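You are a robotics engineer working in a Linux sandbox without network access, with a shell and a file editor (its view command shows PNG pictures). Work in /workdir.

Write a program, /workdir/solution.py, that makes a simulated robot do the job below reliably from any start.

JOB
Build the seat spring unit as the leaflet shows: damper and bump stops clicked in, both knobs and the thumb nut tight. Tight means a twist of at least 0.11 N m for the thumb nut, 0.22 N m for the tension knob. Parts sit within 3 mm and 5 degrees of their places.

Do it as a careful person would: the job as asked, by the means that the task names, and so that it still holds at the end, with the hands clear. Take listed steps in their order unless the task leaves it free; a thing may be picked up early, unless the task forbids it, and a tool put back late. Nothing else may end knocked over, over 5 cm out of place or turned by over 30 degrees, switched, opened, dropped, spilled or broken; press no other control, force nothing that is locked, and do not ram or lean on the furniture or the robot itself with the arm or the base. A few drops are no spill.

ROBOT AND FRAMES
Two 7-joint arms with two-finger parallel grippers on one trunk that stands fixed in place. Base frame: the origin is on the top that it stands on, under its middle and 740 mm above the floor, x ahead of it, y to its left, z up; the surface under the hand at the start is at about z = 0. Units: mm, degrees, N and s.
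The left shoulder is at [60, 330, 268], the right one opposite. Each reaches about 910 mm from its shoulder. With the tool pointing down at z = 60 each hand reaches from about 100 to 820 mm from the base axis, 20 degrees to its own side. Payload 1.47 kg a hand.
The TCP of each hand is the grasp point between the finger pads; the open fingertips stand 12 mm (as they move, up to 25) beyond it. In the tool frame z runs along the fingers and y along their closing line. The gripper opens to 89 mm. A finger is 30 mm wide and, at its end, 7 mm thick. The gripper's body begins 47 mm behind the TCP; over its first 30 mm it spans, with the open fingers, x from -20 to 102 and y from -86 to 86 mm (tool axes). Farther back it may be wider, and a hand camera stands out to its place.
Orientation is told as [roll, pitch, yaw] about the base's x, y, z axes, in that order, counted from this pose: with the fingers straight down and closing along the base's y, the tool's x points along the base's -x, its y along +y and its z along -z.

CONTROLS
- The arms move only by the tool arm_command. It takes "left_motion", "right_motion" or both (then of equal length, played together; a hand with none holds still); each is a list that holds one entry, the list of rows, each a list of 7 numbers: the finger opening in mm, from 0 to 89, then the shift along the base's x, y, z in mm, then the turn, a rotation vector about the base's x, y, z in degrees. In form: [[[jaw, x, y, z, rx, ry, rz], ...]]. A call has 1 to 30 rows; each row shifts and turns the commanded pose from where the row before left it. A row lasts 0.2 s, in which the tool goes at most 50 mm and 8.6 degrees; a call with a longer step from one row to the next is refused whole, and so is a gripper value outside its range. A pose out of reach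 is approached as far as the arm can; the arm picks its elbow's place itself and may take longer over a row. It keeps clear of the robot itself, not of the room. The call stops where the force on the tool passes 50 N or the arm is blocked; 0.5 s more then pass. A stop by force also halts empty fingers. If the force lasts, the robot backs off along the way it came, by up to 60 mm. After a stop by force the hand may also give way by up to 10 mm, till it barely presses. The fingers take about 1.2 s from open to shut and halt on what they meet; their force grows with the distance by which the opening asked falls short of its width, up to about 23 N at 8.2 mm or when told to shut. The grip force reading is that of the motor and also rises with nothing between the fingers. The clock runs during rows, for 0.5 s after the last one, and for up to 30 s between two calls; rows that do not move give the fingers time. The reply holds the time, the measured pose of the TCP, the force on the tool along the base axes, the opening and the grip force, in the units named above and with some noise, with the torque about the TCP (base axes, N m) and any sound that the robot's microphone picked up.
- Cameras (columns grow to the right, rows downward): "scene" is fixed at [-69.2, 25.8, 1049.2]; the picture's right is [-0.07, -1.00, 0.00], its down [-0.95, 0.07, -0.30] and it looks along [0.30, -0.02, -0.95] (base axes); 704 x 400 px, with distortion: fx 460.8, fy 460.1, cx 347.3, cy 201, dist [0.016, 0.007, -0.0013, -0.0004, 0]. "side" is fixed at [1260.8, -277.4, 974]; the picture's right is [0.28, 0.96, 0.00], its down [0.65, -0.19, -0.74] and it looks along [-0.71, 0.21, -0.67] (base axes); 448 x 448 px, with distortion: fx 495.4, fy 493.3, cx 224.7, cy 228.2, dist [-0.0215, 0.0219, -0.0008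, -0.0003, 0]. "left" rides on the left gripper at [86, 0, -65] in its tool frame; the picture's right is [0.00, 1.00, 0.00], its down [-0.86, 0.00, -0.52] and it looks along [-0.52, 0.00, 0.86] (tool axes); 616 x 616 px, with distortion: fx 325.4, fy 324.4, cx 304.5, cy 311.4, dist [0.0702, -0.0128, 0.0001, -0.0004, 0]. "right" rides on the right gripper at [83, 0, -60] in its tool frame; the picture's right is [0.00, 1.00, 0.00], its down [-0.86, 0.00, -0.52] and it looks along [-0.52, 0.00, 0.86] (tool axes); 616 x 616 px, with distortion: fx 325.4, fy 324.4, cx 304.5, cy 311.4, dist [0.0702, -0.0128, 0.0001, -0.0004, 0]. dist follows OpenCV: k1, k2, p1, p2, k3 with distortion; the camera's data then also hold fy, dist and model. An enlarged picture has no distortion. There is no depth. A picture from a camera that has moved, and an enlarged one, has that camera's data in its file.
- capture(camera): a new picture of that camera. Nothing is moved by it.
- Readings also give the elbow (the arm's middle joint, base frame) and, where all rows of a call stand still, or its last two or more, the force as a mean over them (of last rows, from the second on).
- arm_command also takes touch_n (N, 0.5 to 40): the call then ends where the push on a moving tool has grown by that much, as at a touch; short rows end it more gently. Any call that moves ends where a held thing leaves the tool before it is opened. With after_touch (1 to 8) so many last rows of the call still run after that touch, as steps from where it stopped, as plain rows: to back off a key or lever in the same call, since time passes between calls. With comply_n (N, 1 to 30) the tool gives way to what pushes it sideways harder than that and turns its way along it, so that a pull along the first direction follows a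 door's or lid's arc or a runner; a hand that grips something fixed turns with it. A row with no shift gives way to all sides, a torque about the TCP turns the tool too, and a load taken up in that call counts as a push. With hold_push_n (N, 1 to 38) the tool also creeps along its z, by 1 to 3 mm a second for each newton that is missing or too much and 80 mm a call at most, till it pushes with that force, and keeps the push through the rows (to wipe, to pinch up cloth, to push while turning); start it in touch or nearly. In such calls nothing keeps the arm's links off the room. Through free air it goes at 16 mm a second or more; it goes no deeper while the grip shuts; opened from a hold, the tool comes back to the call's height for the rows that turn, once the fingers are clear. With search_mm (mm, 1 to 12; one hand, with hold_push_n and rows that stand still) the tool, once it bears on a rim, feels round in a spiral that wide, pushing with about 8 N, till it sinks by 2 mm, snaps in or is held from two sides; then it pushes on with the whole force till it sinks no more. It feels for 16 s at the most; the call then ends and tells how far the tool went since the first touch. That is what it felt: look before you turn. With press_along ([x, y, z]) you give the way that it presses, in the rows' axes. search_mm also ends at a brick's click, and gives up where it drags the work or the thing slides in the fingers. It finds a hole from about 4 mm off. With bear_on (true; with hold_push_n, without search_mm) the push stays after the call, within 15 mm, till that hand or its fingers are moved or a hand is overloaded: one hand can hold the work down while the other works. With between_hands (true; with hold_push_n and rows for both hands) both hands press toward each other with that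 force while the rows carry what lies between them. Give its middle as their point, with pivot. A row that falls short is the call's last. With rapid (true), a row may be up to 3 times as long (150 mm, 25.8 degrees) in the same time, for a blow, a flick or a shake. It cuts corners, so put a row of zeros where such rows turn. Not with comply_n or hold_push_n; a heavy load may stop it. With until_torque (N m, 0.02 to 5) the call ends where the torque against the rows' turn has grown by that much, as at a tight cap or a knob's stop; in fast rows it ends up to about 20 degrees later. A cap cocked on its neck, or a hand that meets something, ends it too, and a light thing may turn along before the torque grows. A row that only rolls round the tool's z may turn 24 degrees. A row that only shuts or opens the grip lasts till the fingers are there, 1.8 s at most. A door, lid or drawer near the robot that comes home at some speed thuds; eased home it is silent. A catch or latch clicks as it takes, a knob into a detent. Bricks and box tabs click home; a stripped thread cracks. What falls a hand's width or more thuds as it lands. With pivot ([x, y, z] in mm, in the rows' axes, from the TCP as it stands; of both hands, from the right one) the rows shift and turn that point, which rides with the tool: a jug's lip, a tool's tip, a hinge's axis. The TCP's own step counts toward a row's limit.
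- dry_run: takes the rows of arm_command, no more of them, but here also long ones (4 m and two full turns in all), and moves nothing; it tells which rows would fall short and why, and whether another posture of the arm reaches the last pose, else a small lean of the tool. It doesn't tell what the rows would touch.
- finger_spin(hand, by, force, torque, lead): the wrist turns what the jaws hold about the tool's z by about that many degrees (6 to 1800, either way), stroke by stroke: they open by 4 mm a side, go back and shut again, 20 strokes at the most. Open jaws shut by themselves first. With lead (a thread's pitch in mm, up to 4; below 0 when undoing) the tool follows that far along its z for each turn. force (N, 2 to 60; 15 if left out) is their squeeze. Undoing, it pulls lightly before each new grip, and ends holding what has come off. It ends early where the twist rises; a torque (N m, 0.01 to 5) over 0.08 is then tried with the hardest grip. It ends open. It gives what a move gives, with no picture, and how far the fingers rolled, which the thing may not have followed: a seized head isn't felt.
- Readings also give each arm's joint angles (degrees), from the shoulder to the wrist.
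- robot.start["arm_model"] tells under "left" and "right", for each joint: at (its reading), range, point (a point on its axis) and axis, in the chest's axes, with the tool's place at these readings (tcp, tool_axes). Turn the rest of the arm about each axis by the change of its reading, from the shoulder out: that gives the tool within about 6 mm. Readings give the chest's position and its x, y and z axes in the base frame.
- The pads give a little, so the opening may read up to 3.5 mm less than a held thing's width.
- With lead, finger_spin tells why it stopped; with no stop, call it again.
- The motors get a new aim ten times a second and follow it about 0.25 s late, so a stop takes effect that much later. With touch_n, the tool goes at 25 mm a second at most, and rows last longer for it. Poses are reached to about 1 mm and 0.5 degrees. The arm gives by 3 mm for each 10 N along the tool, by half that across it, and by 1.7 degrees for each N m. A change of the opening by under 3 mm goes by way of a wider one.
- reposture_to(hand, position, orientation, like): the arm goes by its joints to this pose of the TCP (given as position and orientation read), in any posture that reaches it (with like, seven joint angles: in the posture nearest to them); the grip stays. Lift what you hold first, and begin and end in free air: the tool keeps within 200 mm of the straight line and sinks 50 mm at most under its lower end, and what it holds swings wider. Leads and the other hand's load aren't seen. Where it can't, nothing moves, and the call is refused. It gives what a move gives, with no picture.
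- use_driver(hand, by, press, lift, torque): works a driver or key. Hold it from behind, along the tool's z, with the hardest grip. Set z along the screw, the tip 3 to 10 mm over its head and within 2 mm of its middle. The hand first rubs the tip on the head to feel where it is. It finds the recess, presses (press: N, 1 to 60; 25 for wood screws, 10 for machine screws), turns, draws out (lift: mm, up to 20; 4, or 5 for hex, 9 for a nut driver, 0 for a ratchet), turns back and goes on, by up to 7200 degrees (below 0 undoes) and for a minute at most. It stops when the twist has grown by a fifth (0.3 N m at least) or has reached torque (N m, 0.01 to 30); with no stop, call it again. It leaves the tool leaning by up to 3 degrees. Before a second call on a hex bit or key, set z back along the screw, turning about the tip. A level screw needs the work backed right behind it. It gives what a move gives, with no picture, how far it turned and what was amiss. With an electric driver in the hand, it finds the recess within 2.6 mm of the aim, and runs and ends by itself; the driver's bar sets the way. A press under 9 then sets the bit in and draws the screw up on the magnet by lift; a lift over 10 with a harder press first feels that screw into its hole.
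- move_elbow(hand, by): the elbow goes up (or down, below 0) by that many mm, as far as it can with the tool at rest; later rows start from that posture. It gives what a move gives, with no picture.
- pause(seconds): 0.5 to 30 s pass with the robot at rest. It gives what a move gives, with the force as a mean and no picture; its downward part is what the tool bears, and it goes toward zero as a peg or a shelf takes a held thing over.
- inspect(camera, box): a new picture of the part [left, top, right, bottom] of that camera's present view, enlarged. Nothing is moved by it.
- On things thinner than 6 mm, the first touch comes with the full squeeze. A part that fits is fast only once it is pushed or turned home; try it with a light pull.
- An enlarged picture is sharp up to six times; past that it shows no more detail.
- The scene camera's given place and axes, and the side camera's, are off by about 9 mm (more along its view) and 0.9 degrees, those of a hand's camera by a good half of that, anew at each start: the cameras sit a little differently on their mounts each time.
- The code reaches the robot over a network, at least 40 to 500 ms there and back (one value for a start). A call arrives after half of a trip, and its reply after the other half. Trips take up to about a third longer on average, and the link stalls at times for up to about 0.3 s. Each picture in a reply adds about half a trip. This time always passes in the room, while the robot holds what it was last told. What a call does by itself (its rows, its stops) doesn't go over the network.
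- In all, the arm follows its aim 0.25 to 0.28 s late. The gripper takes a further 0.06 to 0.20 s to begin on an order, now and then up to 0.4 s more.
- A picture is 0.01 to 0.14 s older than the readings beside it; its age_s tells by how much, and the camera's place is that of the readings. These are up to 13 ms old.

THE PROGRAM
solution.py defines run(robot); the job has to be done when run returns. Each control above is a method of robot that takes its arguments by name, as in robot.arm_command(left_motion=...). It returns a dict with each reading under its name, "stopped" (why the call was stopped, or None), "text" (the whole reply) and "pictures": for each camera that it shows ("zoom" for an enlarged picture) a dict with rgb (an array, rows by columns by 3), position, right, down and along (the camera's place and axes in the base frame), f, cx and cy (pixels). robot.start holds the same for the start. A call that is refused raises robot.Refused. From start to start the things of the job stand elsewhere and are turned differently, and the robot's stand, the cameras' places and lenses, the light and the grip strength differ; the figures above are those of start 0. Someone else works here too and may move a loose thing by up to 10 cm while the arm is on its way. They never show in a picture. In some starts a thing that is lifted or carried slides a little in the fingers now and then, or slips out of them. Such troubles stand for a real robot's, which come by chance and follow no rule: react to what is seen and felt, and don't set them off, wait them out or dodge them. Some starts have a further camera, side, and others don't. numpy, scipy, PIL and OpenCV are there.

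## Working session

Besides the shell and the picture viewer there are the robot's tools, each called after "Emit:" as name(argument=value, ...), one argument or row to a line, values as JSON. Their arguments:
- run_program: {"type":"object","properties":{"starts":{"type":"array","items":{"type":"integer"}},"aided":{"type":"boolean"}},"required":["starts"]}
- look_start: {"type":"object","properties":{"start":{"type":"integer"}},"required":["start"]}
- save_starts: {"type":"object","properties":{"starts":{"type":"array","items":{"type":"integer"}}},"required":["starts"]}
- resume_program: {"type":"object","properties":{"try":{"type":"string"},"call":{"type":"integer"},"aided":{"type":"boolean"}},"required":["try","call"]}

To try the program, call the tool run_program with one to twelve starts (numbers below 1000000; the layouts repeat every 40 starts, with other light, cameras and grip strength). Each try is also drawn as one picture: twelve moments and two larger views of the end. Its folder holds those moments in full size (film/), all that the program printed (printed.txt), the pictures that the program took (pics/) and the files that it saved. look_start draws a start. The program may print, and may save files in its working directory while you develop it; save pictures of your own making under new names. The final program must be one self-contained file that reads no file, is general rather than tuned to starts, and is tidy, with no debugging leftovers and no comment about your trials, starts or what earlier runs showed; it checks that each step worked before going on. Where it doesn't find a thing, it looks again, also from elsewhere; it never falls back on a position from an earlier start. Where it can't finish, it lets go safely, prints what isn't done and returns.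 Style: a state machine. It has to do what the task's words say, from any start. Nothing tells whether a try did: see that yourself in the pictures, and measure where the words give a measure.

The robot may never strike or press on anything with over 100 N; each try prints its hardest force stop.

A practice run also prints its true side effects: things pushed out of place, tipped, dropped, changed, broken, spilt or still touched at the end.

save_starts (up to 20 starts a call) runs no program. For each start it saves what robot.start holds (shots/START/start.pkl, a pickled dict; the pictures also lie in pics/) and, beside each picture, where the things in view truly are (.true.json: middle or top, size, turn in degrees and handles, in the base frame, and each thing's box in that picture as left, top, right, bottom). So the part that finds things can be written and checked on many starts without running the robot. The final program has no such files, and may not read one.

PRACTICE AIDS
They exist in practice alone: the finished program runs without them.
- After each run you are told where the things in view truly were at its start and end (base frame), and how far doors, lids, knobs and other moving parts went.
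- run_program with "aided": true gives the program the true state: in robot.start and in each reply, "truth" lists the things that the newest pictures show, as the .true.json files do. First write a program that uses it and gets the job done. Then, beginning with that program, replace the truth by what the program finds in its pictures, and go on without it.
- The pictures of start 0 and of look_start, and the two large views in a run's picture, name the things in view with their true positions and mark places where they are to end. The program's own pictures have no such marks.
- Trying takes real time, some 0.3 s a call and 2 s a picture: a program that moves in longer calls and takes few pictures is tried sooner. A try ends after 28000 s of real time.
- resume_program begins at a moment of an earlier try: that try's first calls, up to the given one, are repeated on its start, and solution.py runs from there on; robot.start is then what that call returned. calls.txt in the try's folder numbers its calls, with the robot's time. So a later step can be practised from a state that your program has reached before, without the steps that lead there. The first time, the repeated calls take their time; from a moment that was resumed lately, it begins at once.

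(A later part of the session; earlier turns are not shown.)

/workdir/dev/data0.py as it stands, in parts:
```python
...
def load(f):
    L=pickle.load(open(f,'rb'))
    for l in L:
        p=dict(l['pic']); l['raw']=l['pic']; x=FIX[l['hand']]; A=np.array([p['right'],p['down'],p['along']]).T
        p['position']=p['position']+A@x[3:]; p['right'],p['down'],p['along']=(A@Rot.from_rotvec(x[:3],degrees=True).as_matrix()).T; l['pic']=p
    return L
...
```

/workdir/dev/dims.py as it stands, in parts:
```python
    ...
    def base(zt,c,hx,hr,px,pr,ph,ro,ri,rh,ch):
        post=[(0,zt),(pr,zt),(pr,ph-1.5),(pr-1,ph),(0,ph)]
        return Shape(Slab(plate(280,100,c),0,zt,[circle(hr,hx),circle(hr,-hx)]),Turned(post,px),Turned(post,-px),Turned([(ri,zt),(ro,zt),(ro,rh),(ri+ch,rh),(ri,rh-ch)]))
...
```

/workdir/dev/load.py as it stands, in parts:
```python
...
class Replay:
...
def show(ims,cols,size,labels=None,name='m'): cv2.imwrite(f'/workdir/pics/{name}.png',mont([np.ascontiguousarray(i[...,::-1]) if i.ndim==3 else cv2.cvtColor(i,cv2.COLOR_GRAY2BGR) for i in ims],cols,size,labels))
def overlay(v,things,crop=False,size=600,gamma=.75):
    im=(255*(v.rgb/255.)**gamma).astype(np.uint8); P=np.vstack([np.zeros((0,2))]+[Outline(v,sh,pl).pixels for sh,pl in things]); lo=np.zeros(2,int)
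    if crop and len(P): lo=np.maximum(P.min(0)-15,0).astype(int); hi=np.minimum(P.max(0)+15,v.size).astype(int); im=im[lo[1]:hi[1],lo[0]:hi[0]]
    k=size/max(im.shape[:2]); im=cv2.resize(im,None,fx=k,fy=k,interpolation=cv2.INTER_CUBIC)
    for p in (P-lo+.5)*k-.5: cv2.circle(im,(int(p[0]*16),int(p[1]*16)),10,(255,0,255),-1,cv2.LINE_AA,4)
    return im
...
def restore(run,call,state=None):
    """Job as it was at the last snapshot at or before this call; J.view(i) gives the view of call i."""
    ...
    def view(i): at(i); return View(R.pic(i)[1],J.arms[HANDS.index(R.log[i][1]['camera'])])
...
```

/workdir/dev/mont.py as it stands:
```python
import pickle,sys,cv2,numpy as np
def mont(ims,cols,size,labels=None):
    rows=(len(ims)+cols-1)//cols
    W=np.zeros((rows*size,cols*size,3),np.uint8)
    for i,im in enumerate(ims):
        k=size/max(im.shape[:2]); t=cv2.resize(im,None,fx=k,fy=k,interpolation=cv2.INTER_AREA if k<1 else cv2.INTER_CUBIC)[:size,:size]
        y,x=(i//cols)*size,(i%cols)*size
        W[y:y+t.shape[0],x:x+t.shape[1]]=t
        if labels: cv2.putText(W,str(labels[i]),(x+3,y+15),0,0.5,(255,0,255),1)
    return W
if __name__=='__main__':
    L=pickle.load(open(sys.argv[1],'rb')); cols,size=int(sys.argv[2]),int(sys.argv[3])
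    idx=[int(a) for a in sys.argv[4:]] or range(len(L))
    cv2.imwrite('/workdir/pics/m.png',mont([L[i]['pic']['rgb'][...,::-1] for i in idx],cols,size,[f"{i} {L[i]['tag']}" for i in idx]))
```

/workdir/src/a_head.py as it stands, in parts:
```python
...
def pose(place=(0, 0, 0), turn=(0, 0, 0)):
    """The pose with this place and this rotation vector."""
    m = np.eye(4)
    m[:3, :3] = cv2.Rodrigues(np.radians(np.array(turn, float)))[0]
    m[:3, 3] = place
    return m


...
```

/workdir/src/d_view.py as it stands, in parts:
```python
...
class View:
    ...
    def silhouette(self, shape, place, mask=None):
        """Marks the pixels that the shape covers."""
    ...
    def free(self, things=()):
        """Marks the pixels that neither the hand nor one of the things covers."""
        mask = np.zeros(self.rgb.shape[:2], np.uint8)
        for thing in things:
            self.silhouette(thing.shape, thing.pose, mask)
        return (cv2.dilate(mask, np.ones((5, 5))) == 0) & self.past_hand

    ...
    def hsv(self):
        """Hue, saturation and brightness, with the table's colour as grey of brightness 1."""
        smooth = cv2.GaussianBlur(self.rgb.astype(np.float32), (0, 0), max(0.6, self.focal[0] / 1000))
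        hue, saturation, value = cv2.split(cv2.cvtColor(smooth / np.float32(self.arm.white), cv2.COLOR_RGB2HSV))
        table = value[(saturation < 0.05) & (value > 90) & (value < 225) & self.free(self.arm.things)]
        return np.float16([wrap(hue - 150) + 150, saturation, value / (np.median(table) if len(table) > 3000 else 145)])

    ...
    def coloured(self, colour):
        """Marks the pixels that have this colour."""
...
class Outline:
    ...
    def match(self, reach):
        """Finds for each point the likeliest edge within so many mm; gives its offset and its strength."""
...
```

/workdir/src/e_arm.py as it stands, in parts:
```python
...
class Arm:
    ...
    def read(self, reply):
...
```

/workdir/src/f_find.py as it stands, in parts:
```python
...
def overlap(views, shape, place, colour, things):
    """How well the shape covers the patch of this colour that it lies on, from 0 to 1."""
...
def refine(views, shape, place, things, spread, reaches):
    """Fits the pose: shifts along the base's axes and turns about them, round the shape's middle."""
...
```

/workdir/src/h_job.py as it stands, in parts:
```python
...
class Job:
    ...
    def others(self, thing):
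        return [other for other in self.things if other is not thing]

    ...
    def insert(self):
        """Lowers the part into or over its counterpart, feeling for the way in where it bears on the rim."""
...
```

View /workdir/runs/020_start35/film.png

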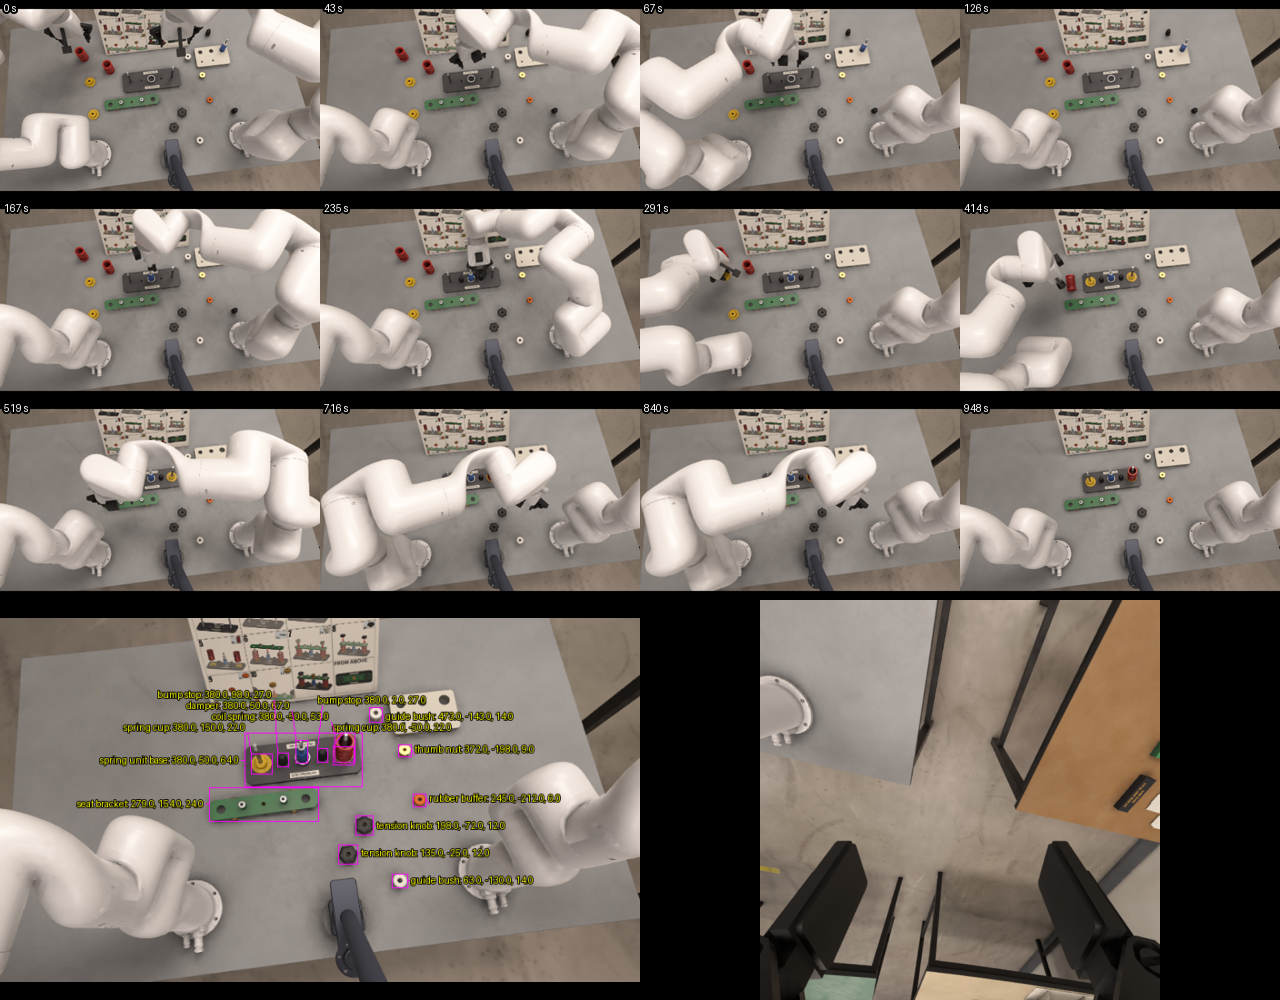

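```bash
cd /workdir; python - <<'E'
import glob,re,collections,pickle
import numpy as np
picks=collections.Counter(); slips=collections.Counter()
for d in sorted(glob.glob('runs/01[2-7]_*')+glob.glob('runs/020_*')):
    try: lines=open(d+'/dbg.txt').read().split('\n'); L=pickle.load(open(d+'/log.pkl','rb'))
    except: continue
    out=[]; n=0
    for l in lines:
        m=re.match(r'\[(\d+) (\d+)s\] (.*)',l)
        if not m: continue
        c,t,s=int(m[1]),int(m[2]),m[3]
        if s.startswith('plan '): p=re.match(r'plan (.*?) (left|right)',s)[1].split()[-1]; lean=s.split('lean')[1].split()[0]
        if s.startswith('gripped'): g=t; gc=c; w=s.split()[1]; picks[p]+=1; n+=1; 
        if 'slipped out' in s:
            slips[p]+=1; r=L[gc][2]; h='left' if 'left_motion' in L[gc][1] else 'right'
            out.append(f"{p}/{s.split()[1]} +{t-g}s l{lean} w{w} f{r[h+'_finger_force']} #{n}")
    if out: print(d[5:],n,' | '.join(out))
print(picks); print(slips)
E
```

```text
012_start8 8 bracket/recover +4s l8 w48.0 f28.4 #8
013_start0 11 bracket/line_up +10s l30 w17.8 f22.9 #8
013_start24 13 cup/pick +1s l0 w28.3 f27.7 #5 | knob/carry +6s l16 w38.9 f28.2 #13
013_start8 15 stop/carry +5s l0 w23.4 f28.4 #3
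014_start1 15 damper/carry +3s l0 w26.0 f25.9 #1 | spring/pick +2s l0 w42.5 f25.2 #11
015_start12 3 damper/line_up +7s l0 w25.2 f23.7 #1 | damper/carry +13s l70 w25.6 f24.4 #2
016_start11 15 spring/carry +6s l0 w43.4 f27.6 #6
016_start16 14 nut/carry +4s l0 w27.9 f27.8 #14
016_start5 17 bush/carry +5s l0 w28.8 f27.8 #10
017_start12 17 stop/carry +7s l0 w23.4 f24.3 #3 | nut/carry +4s l4 w27.1 f24.0 #15
017_start16 15 spring/pick +2s l0 w43.8 f27.8 #7
017_start23 18 stop/line_up +9s l16 w23.4 f27.7 #3 | bush/carry +6s l24 w28.7 f27.9 #12
017_start29 20 stop/carry +6s l0 w23.5 f27.9 #3 | stop/pick +1s l135 w23.5 f26.7 #4 | bush/carry +2s l0 w29.5 f27.7 #12 | bush/carry +6s l90 w29.0 f28.2 #15
020_start1 17 spring/carry +5s l0 w43.2 f25.3 #7
020_start20 16 bush/insert +23s l0 w30.7 f24.0 #10
020_start34 16 spring/pick +2s l0 w43.7 f27.8 #6 | spring/pick +2s l0 w43.9 f27.4 #7
020_start35 10 spring/pick +2s l0 w43.8 f23.4 #7 | spring/pick +2s l0 w42.9 f24.0 #8 | spring/pick +2s l30 w43.0 f23.8 #9
020_start39 31 stop/line_up +10s l0 w23.5 f23.6 #3 | cup/pick +1s l0 w28.9 f24.0 #5 | bush/carry +6s l24 w29.0 f24.1 #16
Counter({'stop': 118, 'bush': 110, 'cup': 101, 'spring': 98, 'knob': 77, 'damper': 56, 'bracket': 43, 'nut': 38, 'buffer': 36})
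Counter({'spring': 9, 'stop': 6, 'bush': 6, 'damper': 3, 'bracket': 2, 'cup': 2, 'nut': 2, 'knob': 1})
```

```bash
cd /workdir; export OMP_NUM_THREADS=1; cat > /tmp/t4.py <<'E'
import sys; sys.path.insert(0,'/workdir/dev')
from load import *
J=restore('020_start39',309,'check'); print(J.S['call'],J.part.pose[:3,3],J.base.pose[:3,:])
v=J.view(310); part=J.part
m=v.coloured('white'); print(np.median(v.hsv[2][v.silhouette(part.shape,part.pose)>0]),np.median(v.hsv[1][v.silhouette(part.shape,part.pose)>0]))
print(refine([v],part.shape,part.pose,J.others(part),[.5,.5,4,0,0,0],(5,3,2,1.2,.8))[1],overlap([v],part.shape,part.pose,'white',J.others(part)))
ims=[overlay(v,[(part.shape,part.pose)]),m.astype(np.uint8)*255,v.free(J.things).astype(np.uint8)*255]
for i in sorted(J.R.files):
    if 310<i<=323: ims.append(J.view(i).rgb)
show(ims,4,400)
E
python /tmp/t4.py
```

```text
309 [649.7 -79.7  80. ] [[  1.    0.    0.  549.8]
 [ -0.    1.    0.  -80.1]
 [  0.    0.    1.    0. ]]
0.8784 0.09125
0.8911282420158386 0.0027058932339220905
```

View /workdir/pics/m.png

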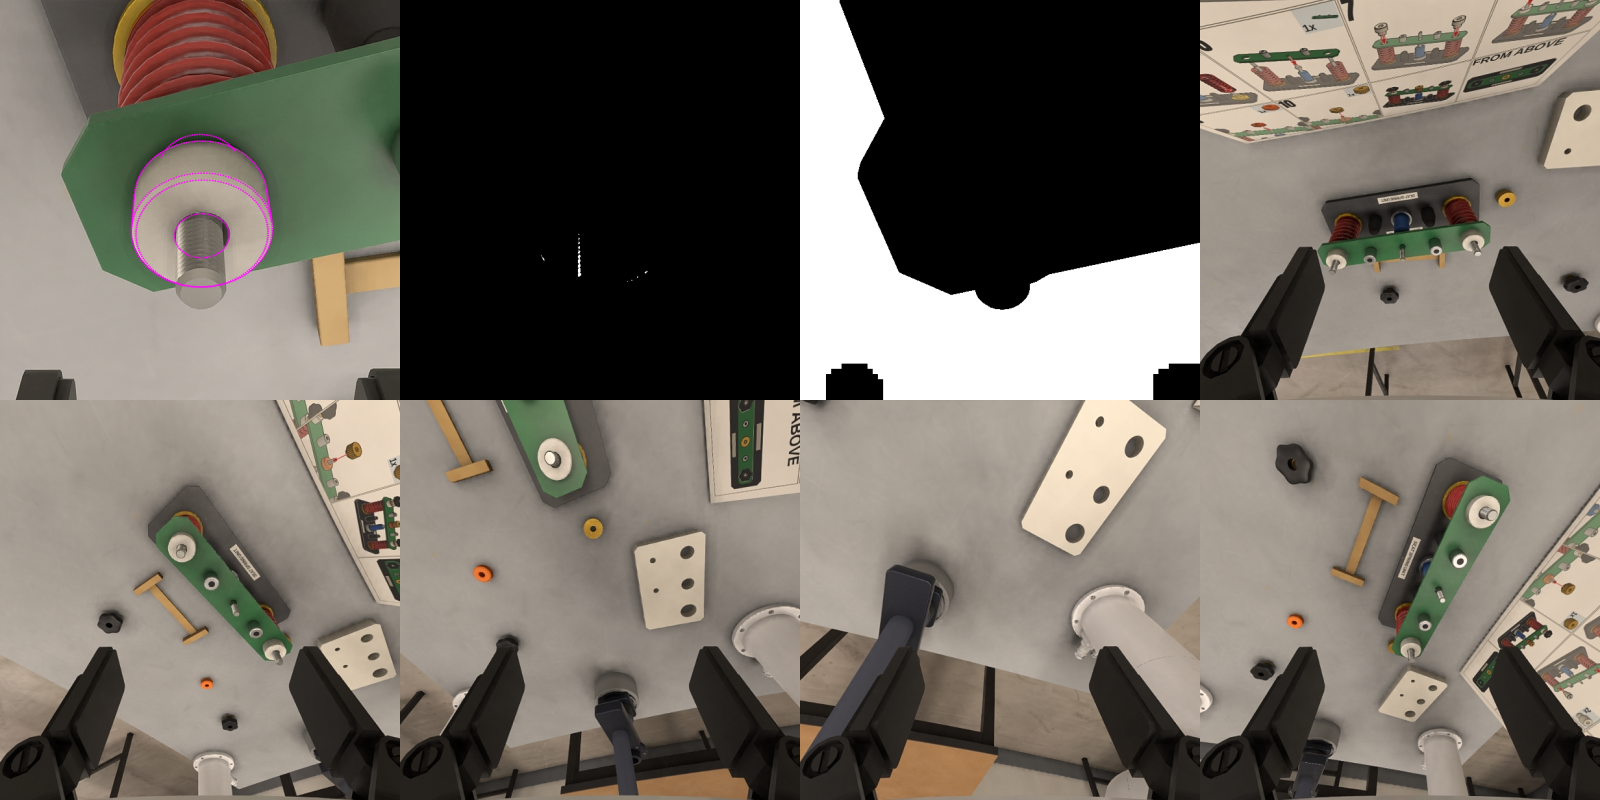

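```bash
cd /workdir; wc -l src/*.py; ls runs | tail -30
```

```text
    97 src/a_head.py
   156 src/b_shapes.py
   118 src/c_parts.py
   221 src/d_view.py
   404 src/e_arm.py
   421 src/f_find.py
   338 src/g_plan.py
   510 src/h_job.py
  2265 total
016_start19
016_start2
016_start3
016_start4
016_start5
016_start7
017_start10
017_start12
017_start16
017_start21
017_start22
017_start23
017_start25
017_start26
017_start27
017_start28
017_start29
018_start26
019_start26
020_start0
020_start1
020_start20
020_start31
020_start32
020_start33
020_start34
020_start35
020_start36
020_start38
020_start39
```

```bash
cd /workdir; cat src/h_job.py
```

```text
# ---------------------------------------------------------------- the job

PATIENCE = 40  # how many attempts one part gets


class Job:
    """The state machine. Each state is a method that gives the next state, or None at the end."""

    def __init__(self, robot):
        self.things = [Thing("clamp", CLAMP, pose()), Thing("pole", POLE, pose())]
        self.arms = [Arm(robot, name, self.things) for name in HANDS]
        self.arms[0].other, self.arms[1].other = self.arms[::-1]
        self.base = self.part = self.plan = self.goal = None
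        self.views, self.blanks, self.doubted, self.trail, self.attempts = [], [], [], None, 0

    def run(self):
        state = self.survey
        while state:
            try:
                state = state()
            except Exception as trouble:
                note("TROUBLE", state.__name__, str(trouble)[:150] if isinstance(trouble, Trouble) else _tb.format_exc()[-900:])
                print(f"{state.__name__}: {trouble}")
                self.attempts += 1
                if self.plan and not isinstance(trouble, Slipped):
                    self.plan.arm.poor_holds.append(self.plan.pinch.hold)
                if not self.base or self.attempts > PATIENCE:
                    state = self.finish
                elif isinstance(trouble, Declined) and state in (self.approach, self.carry):
                    state = self.adapt if self.plan.arm.load else self.choose
                else:
                    state = self.recover

    # What is known

    def parts(self, kind):
        return [thing for thing in self.things if thing.kind is kind]

    def open_seats(self, kind):
        return [seat for seat in kind.seats if not any(part.home and part.seat == seat for part in self.parts(kind))]

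    def next_kind(self):
        return next((kind for kind in LEAFLET_ORDER if self.open_seats(kind)), None)

    def others(self, thing):
        return [other for other in self.things if other is not thing]

    def height_over_seat(self):
        return self.part.pose[2, 3] - self.goal[2, 3]

    def best_viewpoint(self, point, distance, screens):
        """The arm that sees the point best from about this far, and its pose and posture for that; or None."""
        viewpoints = [(arm, arm.viewpoint(point, distance, screens)) for arm in self.arms]
        found = [(arm, *viewpoint) for arm, viewpoint in viewpoints if viewpoint]
        return min(found, key=lambda entry: entry[3] + entry[0].parked)[:3] if found else None

    def close_up(self, arm, part, margin=40):
        return arm.look() if part.kind is BRACKET else arm.look(part.middle, 2 * part.shape.radius + margin)

    def two_sides(self, part):
        """Close views of a part from two sides, as far as they can be had."""
        core, screens = apply(part.pose, part.kind.core), self.others(part)
        viewpoint = self.best_viewpoint(core, 300 if part.kind is BRACKET else 250, screens)
        if not viewpoint:
            return []
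        arm, tool, joints = viewpoint
        arm.grip(WIDE)
        arm.swing(tool, joints)
        views = [self.close_up(arm, part, 90)]
        viewpoint = arm.viewpoint(core, 250, screens, bearing(-tool[:, 0]) + 120)
        if viewpoint:
            arm.swing(*viewpoint[:2])
            views.append(self.close_up(arm, part, 90))
        return views

    # States: getting to know the table

    def survey(self):
        for arm in self.arms:
            arm.lift(max(0, 380 - arm.pose[2, 3]))
        for azimuths in ((-45, -10), (25, 60)):
            for arm, azimuth in itertools.product(self.arms, azimuths):
                arm.swing(arm.around(azimuth, 470, 390, 15))
                self.views.append(arm.look())
            place = find_base(self.views)
            if place is not None:
                break
        else:
            raise Trouble("the base is nowhere to be seen")
        for arm in self.arms:
            place = calibrate(arm, self.views, place)
        self.base = Thing("base", BASE, place)
        self.things.append(self.base)
        self.spot_leaflet()
        return self.calibrate_cameras

    def spot_leaflet(self):
        place = find_leaflet(self.views, self.base.pose)
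        if place is not None:
            self.things[:] = [thing for thing in self.things if thing.shape is not LEAFLET]
            self.things.append(Thing("leaflet", LEAFLET, place))
        note("leaflet", None if place is None else (apply(place, 96.5 * X), bearing(place[:, 0])))

    def calibrate_cameras(self):
        for arm in self.arms[::-1]:
            for yaw, along in zip((45, 135, 225, 315), 2 * POSTS):
                point = apply(self.base.pose, [along, 0, 30])
                viewpoint = arm.viewpoint(point, 290, self.others(self.base), bearing(self.base.pose[:, 0]) + yaw)
                if viewpoint:
                    arm.swing(*viewpoint[:2])
                    self.views.append(arm.look())
            self.base.pose = calibrate(arm, self.views, self.base.pose)
        self.spot_leaflet()
        return self.take_stock

    def take_stock(self):
        """Looks round, first where a lost part has been, until all the parts are found."""
        passes = [] if self.trail is None else [(self.trail, 140, 0.65), (self.trail, 320, 0.55)]
        for centres, reach, least in passes + [(self.base.middle[None], 480, 0.4), (self.base.middle[None], 750, 0.25)]:
            self.scan(centres, reach)
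            self.forget_moved()
            self.spot_things(least)
            missing = [kind for kind in LEAFLET_ORDER if len(self.parts(kind)) < len(kind.seats)]
            note("missing", [kind.name for kind in missing], len(self.views))
            if not missing or reach > 300 and self.trail is not None and self.next_kind() not in missing:
                break
        if self.trail is None:
            middles = [thing.middle[:2] for thing in self.things if thing.kind or thing.shape in (BASE, RACK, REST)]
            for arm in self.arms:
                arm.ground = cv2.convexHull(np.float32(middles))[:, 0].astype(float)
        return self.choose

    def forget_moved(self):
        """Forgets the loose things that the views do not show where they were."""
        for thing in [thing for thing in self.things if thing.name in FURNITURE or thing.kind and thing.seat is None]:
            colour, others = thing.kind.colour if thing.kind else FURNITURE[thing.name][1], self.others(thing)
            views = showing(self.views, np.r_[thing.middle[:2], thing.top], others)
            views = [view for view in views if view.worth(thing.middle) > 0.5]
            if views and overlap(views, thing.shape, thing.pose, colour, others) < 0.2:
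                note("forgot", thing.name, thing.middle)
                self.things[:] = others

    def scan(self, centres, reach):
        """Takes views of what has not yet been seen well of the table, so far round the centres."""
        points = np.c_[GRID[::25, ::25].reshape(-1, 2), np.full(GRID[::25, ::25, 0].size, 30)]
        if self.trail is not None:
            nooks = list(itertools.product((-150, -100, -50, 0, 50, 100, 150), (-62, -38, 38, 62), (25,)))
            points = np.r_[points, apply(self.base.pose, nooks)]
        points = points[(flat_distance(points[:, None], centres).min(1) < reach) & (points[:, 0] > 20)]
        points = points[clearance(self.things, points[:, None], np.zeros(1)) > 10]
        while True:
            for view in self.views:
                points = points[~(view.sees(points, self.things) & (view.worth(points) > 0.5))]
            points = points[np.array([not off_table(self.views, point, self.things) for point in points], bool)]
            if not len(points):
                return
            near = np.linalg.norm(points - points[:, None], axis=2) < 200
            group = points[near[near.sum(1).argmax()]]
            aim = min(group, key=lambda point: np.linalg.norm(point - group.mean(0)))
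            viewpoint = self.best_viewpoint(aim, 360, self.things)
            points = points[np.linalg.norm(points - aim, axis=1) > (60 if viewpoint else 110)]
            if viewpoint:
                arm, tool, joints = viewpoint
                arm.swing(tool, joints)
                self.views.append(arm.look())

    def spot_things(self, least):
        """Adds to the things those missing ones that the views show, the plainest first."""
        for item in ("rack", BRACKET, "rest", SPRING, CUP, DAMPER, BUFFER, KNOB, STOP, NUT, BUSH):
            found = []
            if item in FURNITURE and all(thing.name != item for thing in self.things):
                found = find_furniture(self.views, item, *FURNITURE[item], self.things)
            elif item not in FURNITURE and len(self.parts(item)) < len(item.seats):
                blanks = [place for kind, place in self.blanks if kind is item]
                count = len(item.seats) - len(self.parts(item))
                found = find_parts(self.views, item, count, self.things, blanks, least, self.trail is not None)
            note("found" if self.trail is None else "again", [(thing.name, thing.middle, round(thing.tilt)) for thing in found]) if found else None
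            self.things += found

    def look_over(self):
        """Finds out how a part lies, from two sides."""
        part = self.part
        core, views = apply(part.pose, part.kind.core), self.two_sides(part)
        if part.kind is BRACKET:
            place, score = examine_bracket(views, part.pose, self.others(part))
        else:
            place, score = examine(views, part.kind, core, self.others(part), True)
        if score < 0.5:
            note("look_over failed", score)
            self.blanks.append((part.kind, core))
            self.attempts += 2
            if score > 0.3:
                part.pose = place
                return self.nudge
            if not self.views:
                return self.search
            self.things.remove(part)
            self.views += views
            return self.take_stock
        note("look_over", part.name, apply(place, part.shape.middle), round(angle_between(place[:3, 2], Z)), round(bearing(place[:3, 2])), score)
        part.pose, part.sure = place, True
        return self.choose

    def search(self):
        """Forgets where the part was, and all the old views."""
        if self.part:
            first = (self.plan.pick.tool if self.plan else self.part.pose)[:3, 3]
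            self.trail = np.linspace(first, self.part.middle, 6)
            self.things[:] = self.others(self.part)
        self.views, self.plan, self.part = [], None, None
        self.attempts += 1
        for arm in self.arms:
            arm.grip(WIDE)
        return self.take_stock if self.attempts < PATIENCE else self.finish

    # States: one part

    def choose(self):
        """Picks the next part in the leaflet's order, and the way to handle it."""
        kind = self.next_kind()
        parts = [part for part in self.parts(kind) if not part.home] if kind else []
        self.plan = self.part = None
        self.attempts += 1
        if not kind or self.attempts > PATIENCE:
            return self.finish
        if not parts:
            print(f"a {kind.name} is missing")
            self.trail, self.blanks = self.base.middle[None], []
            self.attempts += 8
            return self.search
        begun = [part for part in parts if part.seat is not None]
        doubtful = [part for part in parts if not part.sure]
        if begun:
            plans = [(plan_regrip(self.arms, begun[0]), begun[0])]
        elif doubtful:
            self.part = doubtful[0]
            return self.look_over
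        else:
            plans = [(make_plan(self.arms, part, self.base, self.open_seats(kind)), part) for part in parts]
        plans = [pair for pair in plans if pair[0]]
        if not plans:
            print(f"no way to take the {kind.name}")
            self.part = (begun or parts)[0]
            self.attempts += 2
            return self.nudge
        self.plan, self.part = min(plans, key=lambda pair: pair[0].cost + 4 * (pair[0].seat is None))
        if self.plan.cost > 32 and not begun and self.attempts % 3:
            return self.nudge
        self.part.pose, self.views = self.plan.pick.tool @ self.plan.pinch.before, []
        self.goal = self.plan.place.tool @ self.plan.pinch.hold
        note("plan", kind.name, self.plan.arm.name, self.plan.seat, round(self.plan.cost, 1), "lean", round(angle_between(self.plan.pinch.hold[:3, 2], -Z)), "drop", self.plan.place.drop)
        return self.approach

    def approach(self):
        """Hovers over the part and makes sure that it is still there."""
        plan, part, arm = self.plan, self.part, self.plan.arm
        arm.grip(plan.pinch.width + GAP)
        hover = shifted(plan.pick.tool, plan.pick.rise * Z)
        arm.swing(hover, plan.pick.joints)
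        if part.seat is not None:
            return self.pick
        view, things = self.close_up(arm, part), self.others(part)
        spread = [4, 4, 0, 0, 0, 10 * (part.tilt > 10 or part.kind in (KNOB, BRACKET))]
        if part.kind is BRACKET and part.pose[2, 3] > 1:
            spread = [3, 3, 2, 3, 3, 2]
        place, score = judged([view], part.kind, slid(view, part.shape, part.pose, things, 10)[0], things, spread)
        note("seen", place[:3, 3], place[:3, 3] - part.pose[:3, 3], round(angle_between(place[:3, 2], Z)), round(score, 2))
        if score > 0.5:
            part.pose = place
        elif all(np.linalg.norm(part.middle - doubted) > 5 for doubted in self.doubted):
            self.doubted.append(part.middle)
            return self.search
        else:
            return self.pick  # it has been looked for and found in the same place
        plan.pick = pick_station(arm, part, plan.pinch, place[None])
        return self.pick if plan.pick else self.choose

    def pick(self):
        plan, part, arm = self.plan, self.part, self.plan.arm
        arm.glide(shifted(plan.pick.tool, min(plan.pick.rise, 55) * Z))
        if arm.glide(plan.pick.tool, touch_n=6):
            arm.aim = plan.pick.tool
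            arm.settle((1, 1, 1))
        elif arm.pose[2, 3] > plan.pick.tool[2, 3] + plan.pinch.slack:
            raise Trouble(f"the fingers met something on the way to the {part.name}")
        if part.seat is not None and part.kind in THREADS:
            return self.tighten
        arm.grip(0)
        note("gripped", arm.width, arm.force)
        if abs(arm.width - plan.pinch.width + 1) > 3.5:
            raise Trouble(f"the fingers did not close on the {part.name} as they should")
        miss = apply(inverse(arm.pose), plan.pick.tool[:3, 3])
        arm.load, arm.hold, arm.clicked = part, shifted(plan.pinch.hold, miss * [1, 0, 1]), False
        part.pose = arm.pose @ arm.hold
        if part.seat is not None:
            part.seat, part.fast = None, part.kind in CLICKING and arm.feels_hold()
            return self.release if part.fast else self.insert
        if not arm.lift(plan.pick.rise):
            raise Trouble(f"the {part.name} is stuck")
        return self.carry

    def carry(self):
        """Takes the part to just above its place, and measures there how it sits in the fingers."""
        plan, part, arm = self.plan, self.part, self.plan.arm
        arm.swing(shifted(plan.place.tool, plan.place.rise * Z), plan.place.joints)
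        self.goal = plan.place.tool @ plan.pinch.hold
        view = self.close_up(arm, part, 40)
        hold, support = find_hold(view, part.kind, arm.hold)
        note("held", (hold - arm.hold)[:3, 3], turn_between(arm.hold, hold), round(support, 2), arm.width)
        if support > 0.4:
            arm.hold, part.pose = hold, arm.pose @ hold
        if np.linalg.norm(turn_between(arm.hold, plan.pinch.hold)) > 8:
            return self.adapt
        return self.set_down if plan.seat is None else self.line_up

    def adapt(self):
        """Finds a new way to the seat, or else to the table, for the part as it now sits in the fingers."""
        plan, part, arm = self.plan, self.part, self.plan.arm
        pinch = Pinch(arm.hold, plan.pinch.width, 0)
        place = plan.seat is not None and seat_station(arm, part, pinch, on_seat(part.kind, self.base, plan.seat))
        if not place:
            plan.seat, place = None, table_station(arm, part, pinch, [arm])
        note("adapt", plan.seat, place and place.cost)
        self.attempts += 1
        if self.attempts > PATIENCE:
            return self.finish
        plan.pinch, plan.place = pinch, place or plan.pick
        return self.carry

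    def set_down(self):
        arm = self.plan.arm
        lowest = placed(self.goal[None], self.part.shape.spheres)[..., 2].min()
        self.goal = shifted(self.goal, max(-lowest, 0) * Z)
        arm.glide(shifted(self.goal, 12 * Z) @ inverse(arm.hold))
        arm.lift(-13, 2, touch_n=3)
        self.part.pose = shifted(arm.pose @ arm.hold, -self.height_over_seat() * Z)
        self.part.sure = False
        self.let_go()
        return self.choose

    def let_go(self):
        plan, arm = self.plan, self.plan.arm
        arm.load = None
        arm.grip(plan.pinch.width + GAP)
        arm.lift(plan.place.tool[2, 3] + plan.place.rise - arm.pose[2, 3])

    def line_up(self):
        """Brings the part to just above its hole, post or rod."""
        plan, part, arm = self.plan, self.part, self.plan.arm
        place = refit_base(arm.look(), self.base.pose, assembly(self.things), self.things)
        change = place @ inverse(self.base.pose)
        note("base", place[:3, 3] - self.base.pose[:3, 3], turn_between(self.base.pose, place)[2].round(2))
        if abs(place - self.base.pose).max() > 4 or abs(turn_between(self.base.pose, place)[2]) > 2:
            for thing in assembly(self.things):
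                thing.pose = change @ thing.pose
            return self.adapt
        self.goal = change @ self.goal
        over = shifted(self.goal, (part.kind.entry + 6 - self.goal[2, 3]) * Z) @ inverse(arm.hold)
        if arm.pose[2, 3] > over[2, 3] + 35:
            arm.glide(shifted(over, 25 * Z))
        if not arm.glide(over, touch_n=9):
            raise Trouble(f"the {part.name} met something")
        arm.settle()
        note("over", (part.pose - self.goal)[:3, 3], turn_between(self.goal, part.pose))
        return self.insert

    def lower(self, end):
        """Lowers the part till it is so high over its seat or gets no further."""
        arm = self.plan.arm
        for _ in range(5):
            before = self.height_over_seat()
            arm.lift(end - before - 1, 3 if before - end < 45 else 40, touch_n=9)
            note("down", (self.part.pose - self.goal)[:3, 3], arm.force, bool(arm.stopped), arm.clicked)
            if not end + 1 <= self.height_over_seat() <= before - 0.7:
                break

    def insert(self):
        """Lowers the part into or over its counterpart, feeling for the way in where it bears on the rim."""
        plan, part, arm = self.plan, self.part, self.plan.arm
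        kind = part.kind
        end = THREADS[kind][2] if kind in THREADS else plan.place.drop
        self.lower(end)
        at_catch = kind in CLICKING and (arm.clicked or part.pose[2, 3] < kind.entry - 4)
        if self.height_over_seat() > end + 2.5 and not at_catch:
            arm.play(arm.still(2), hold_push_n=10, search_mm=4, press_along=[0, 0, -1])
            arm.aim = arm.pose
            note("searched", (part.pose - self.goal)[:3, 3], arm.force, arm.stopped, arm.clicked)
            self.lower(end)
        if part.pose[2, 3] > kind.entry - 2.5:
            raise Trouble(f"the {part.name} does not go in")
        return self.click if kind in CLICKING else self.release

    def click(self):
        """Pushes the part home; where no click is heard, a light pull tells whether it is fast."""
        part, arm = self.part, self.plan.arm
        if not arm.clicked:
            arm.lift(-self.height_over_seat() - 8, 2, touch_n=19)
            note("pushed", (part.pose - self.goal)[:3, 3], arm.force, bool(arm.stopped), arm.clicked)
        part.fast = arm.clicked or arm.feels_hold()
        if not part.fast:
            print(f"the {part.name} has not clicked in")
            arm.poor_holds.append(self.plan.pinch.hold)
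            arm.lift(-4, 1, touch_n=4)
        return self.release

    def release(self):
        self.let_go()
        self.part.seat = self.plan.seat
        self.part.pose = shifted(self.goal, THREADS[self.part.kind][2] * Z) if self.part.kind in THREADS else self.goal
        return self.check

    def check(self):
        """Looks whether the part sits where it should; where that is not plain, from two more sides."""
        part, kind = self.part, self.part.kind
        views = [self.close_up(self.plan.arm, part)]
        place, score = examine_seated(views, part, self.others(part))
        note("check", place[:3, 3] - part.pose[:3, 3], round(score, 2))
        if 0.15 < score < 0.62:
            place, score = examine_seated(views + self.two_sides(part), part, self.others(part))
            note("check again", place[:3, 3] - part.pose[:3, 3], round(score, 2))
        if score < 0.5:
            print(f"the {kind.name} is not in its place")
            return self.search
        as_expected = abs((place - part.pose)[2, 3]) < (4.5 if kind in (SPRING, KNOB) else 3)
        part.pose = shifted(place, (part.pose - place)[:3, 3] * [1, 1, as_expected])
        part.home = part.pose[2, 3] < kind.height + 3 and (part.fast or kind not in (*CLICKING, *THREADS))
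        if part.home:
            self.attempts, self.blanks, self.doubted = 0, [], []
            for arm in self.arms:
                arm.poor_holds.clear()
        return self.choose

    def tighten(self):
        """Screws the knob or the nut down until the twist shows that it is tight."""
        plan, part, arm = self.plan, self.part, self.plan.arm
        pitch, tight, _ = THREADS[part.kind]
        start = arm.pose[2, 3]
        for _ in range(6):
            arm.call("finger_spin", hand=arm.name, by=1800, torque=tight + 0.13, lead=pitch)
            note("spin", (arm.pose - plan.pick.tool)[:3, 3], arm.text.split("chest axes")[1][55:].replace("\n", " | "))
            if "stopped:" in arm.text:
                break
        part.fast = "rose to the torque" in arm.text
        part.pose = shifted(part.pose, max(arm.pose[2, 3] - start, part.kind.height - part.pose[2, 3]) * Z)
        arm.aim, arm.jaw = arm.pose, arm.width
        self.let_go()
        part.pose = part.pose @ pose(turn=bearing((inverse(part.pose) @ arm.pose @ plan.pinch.hold)[:, 0]) * Z)
        return self.check

    # States: when something went wrong, and at the end

    def nudge(self):
        """Pushes a part that cannot be taken, or not be made out, to where it has more room."""
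        plan = self.plan = plan_nudge(self.arms, self.part) if self.part.seat is None else None
        note("nudge", self.part.name, self.part.middle, plan and (plan.arm.name, round(plan.cost, 1), (plan.place.tool - plan.pick.tool)[:3, 3]))
        if plan:
            arm, push = plan.arm, (plan.place.tool - plan.pick.tool)[:3, 3]
            arm.poor_holds.append(plan.pinch.hold)
            arm.grip(0)
            arm.swing(shifted(plan.pick.tool, plan.pick.rise * Z), plan.pick.joints)
            arm.glide(shifted(plan.pick.tool, min(plan.pick.rise, self.part.top - plan.pick.tool[2, 3] + 35) * Z))
            if arm.glide(plan.pick.tool, touch_n=5):
                arm.glide(plan.place.tool, touch_n=8)
                arm.glide(shifted(arm.aim, -4 * unit(push)))
            arm.lift(plan.pick.tool[2, 3] + plan.pick.rise - arm.pose[2, 3])
            self.part.pose = shifted(self.part.pose, push)
        return self.search

    def recover(self):
        """Backs the hand out; goes on with the part if it is still in the fingers, or else looks for it."""
        if not self.plan:
            return self.search
        plan, arm = self.plan, self.plan.arm
        arm.aim = arm.pose
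        if not arm.load:
            arm.grip(min(max(arm.width, plan.pinch.width) + GAP, WIDE))
        if not arm.parked:
            hover = plan.place.tool[2, 3] + plan.place.rise if arm.load else 150
            arm.lift(max(hover - arm.pose[2, 3], 0))
        if arm.load and arm.distrust(plan.pinch.hold) > 8:
            plan.seat = None
            return self.adapt
        if arm.load:
            return self.carry
        if plan.seat is not None and np.linalg.norm((self.part.pose - self.goal)[:2, 3]) < 12:
            return self.release  # it may have fallen into its place
        return self.search

    def finish(self):
        """Puts back what a hand still holds, takes the arms away and tells what is not done."""
        for arm in self.arms:
            try:
                if arm.load:
                    arm.swing(shifted(self.plan.pick.tool, self.plan.pick.rise * Z), self.plan.pick.joints)
                    arm.glide(self.plan.pick.tool, touch_n=4)
                    arm.load = None
                    arm.grip(self.plan.pinch.width + GAP)
                    arm.lift(self.plan.pick.rise)
                arm.park()
            except Trouble as trouble:
                print(trouble)
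        for kind in LEAFLET_ORDER:
            if self.open_seats(kind):
                print(f"not done: {len(self.open_seats(kind))} x {kind.name}")


def run(robot):
    Job(robot).run()
```

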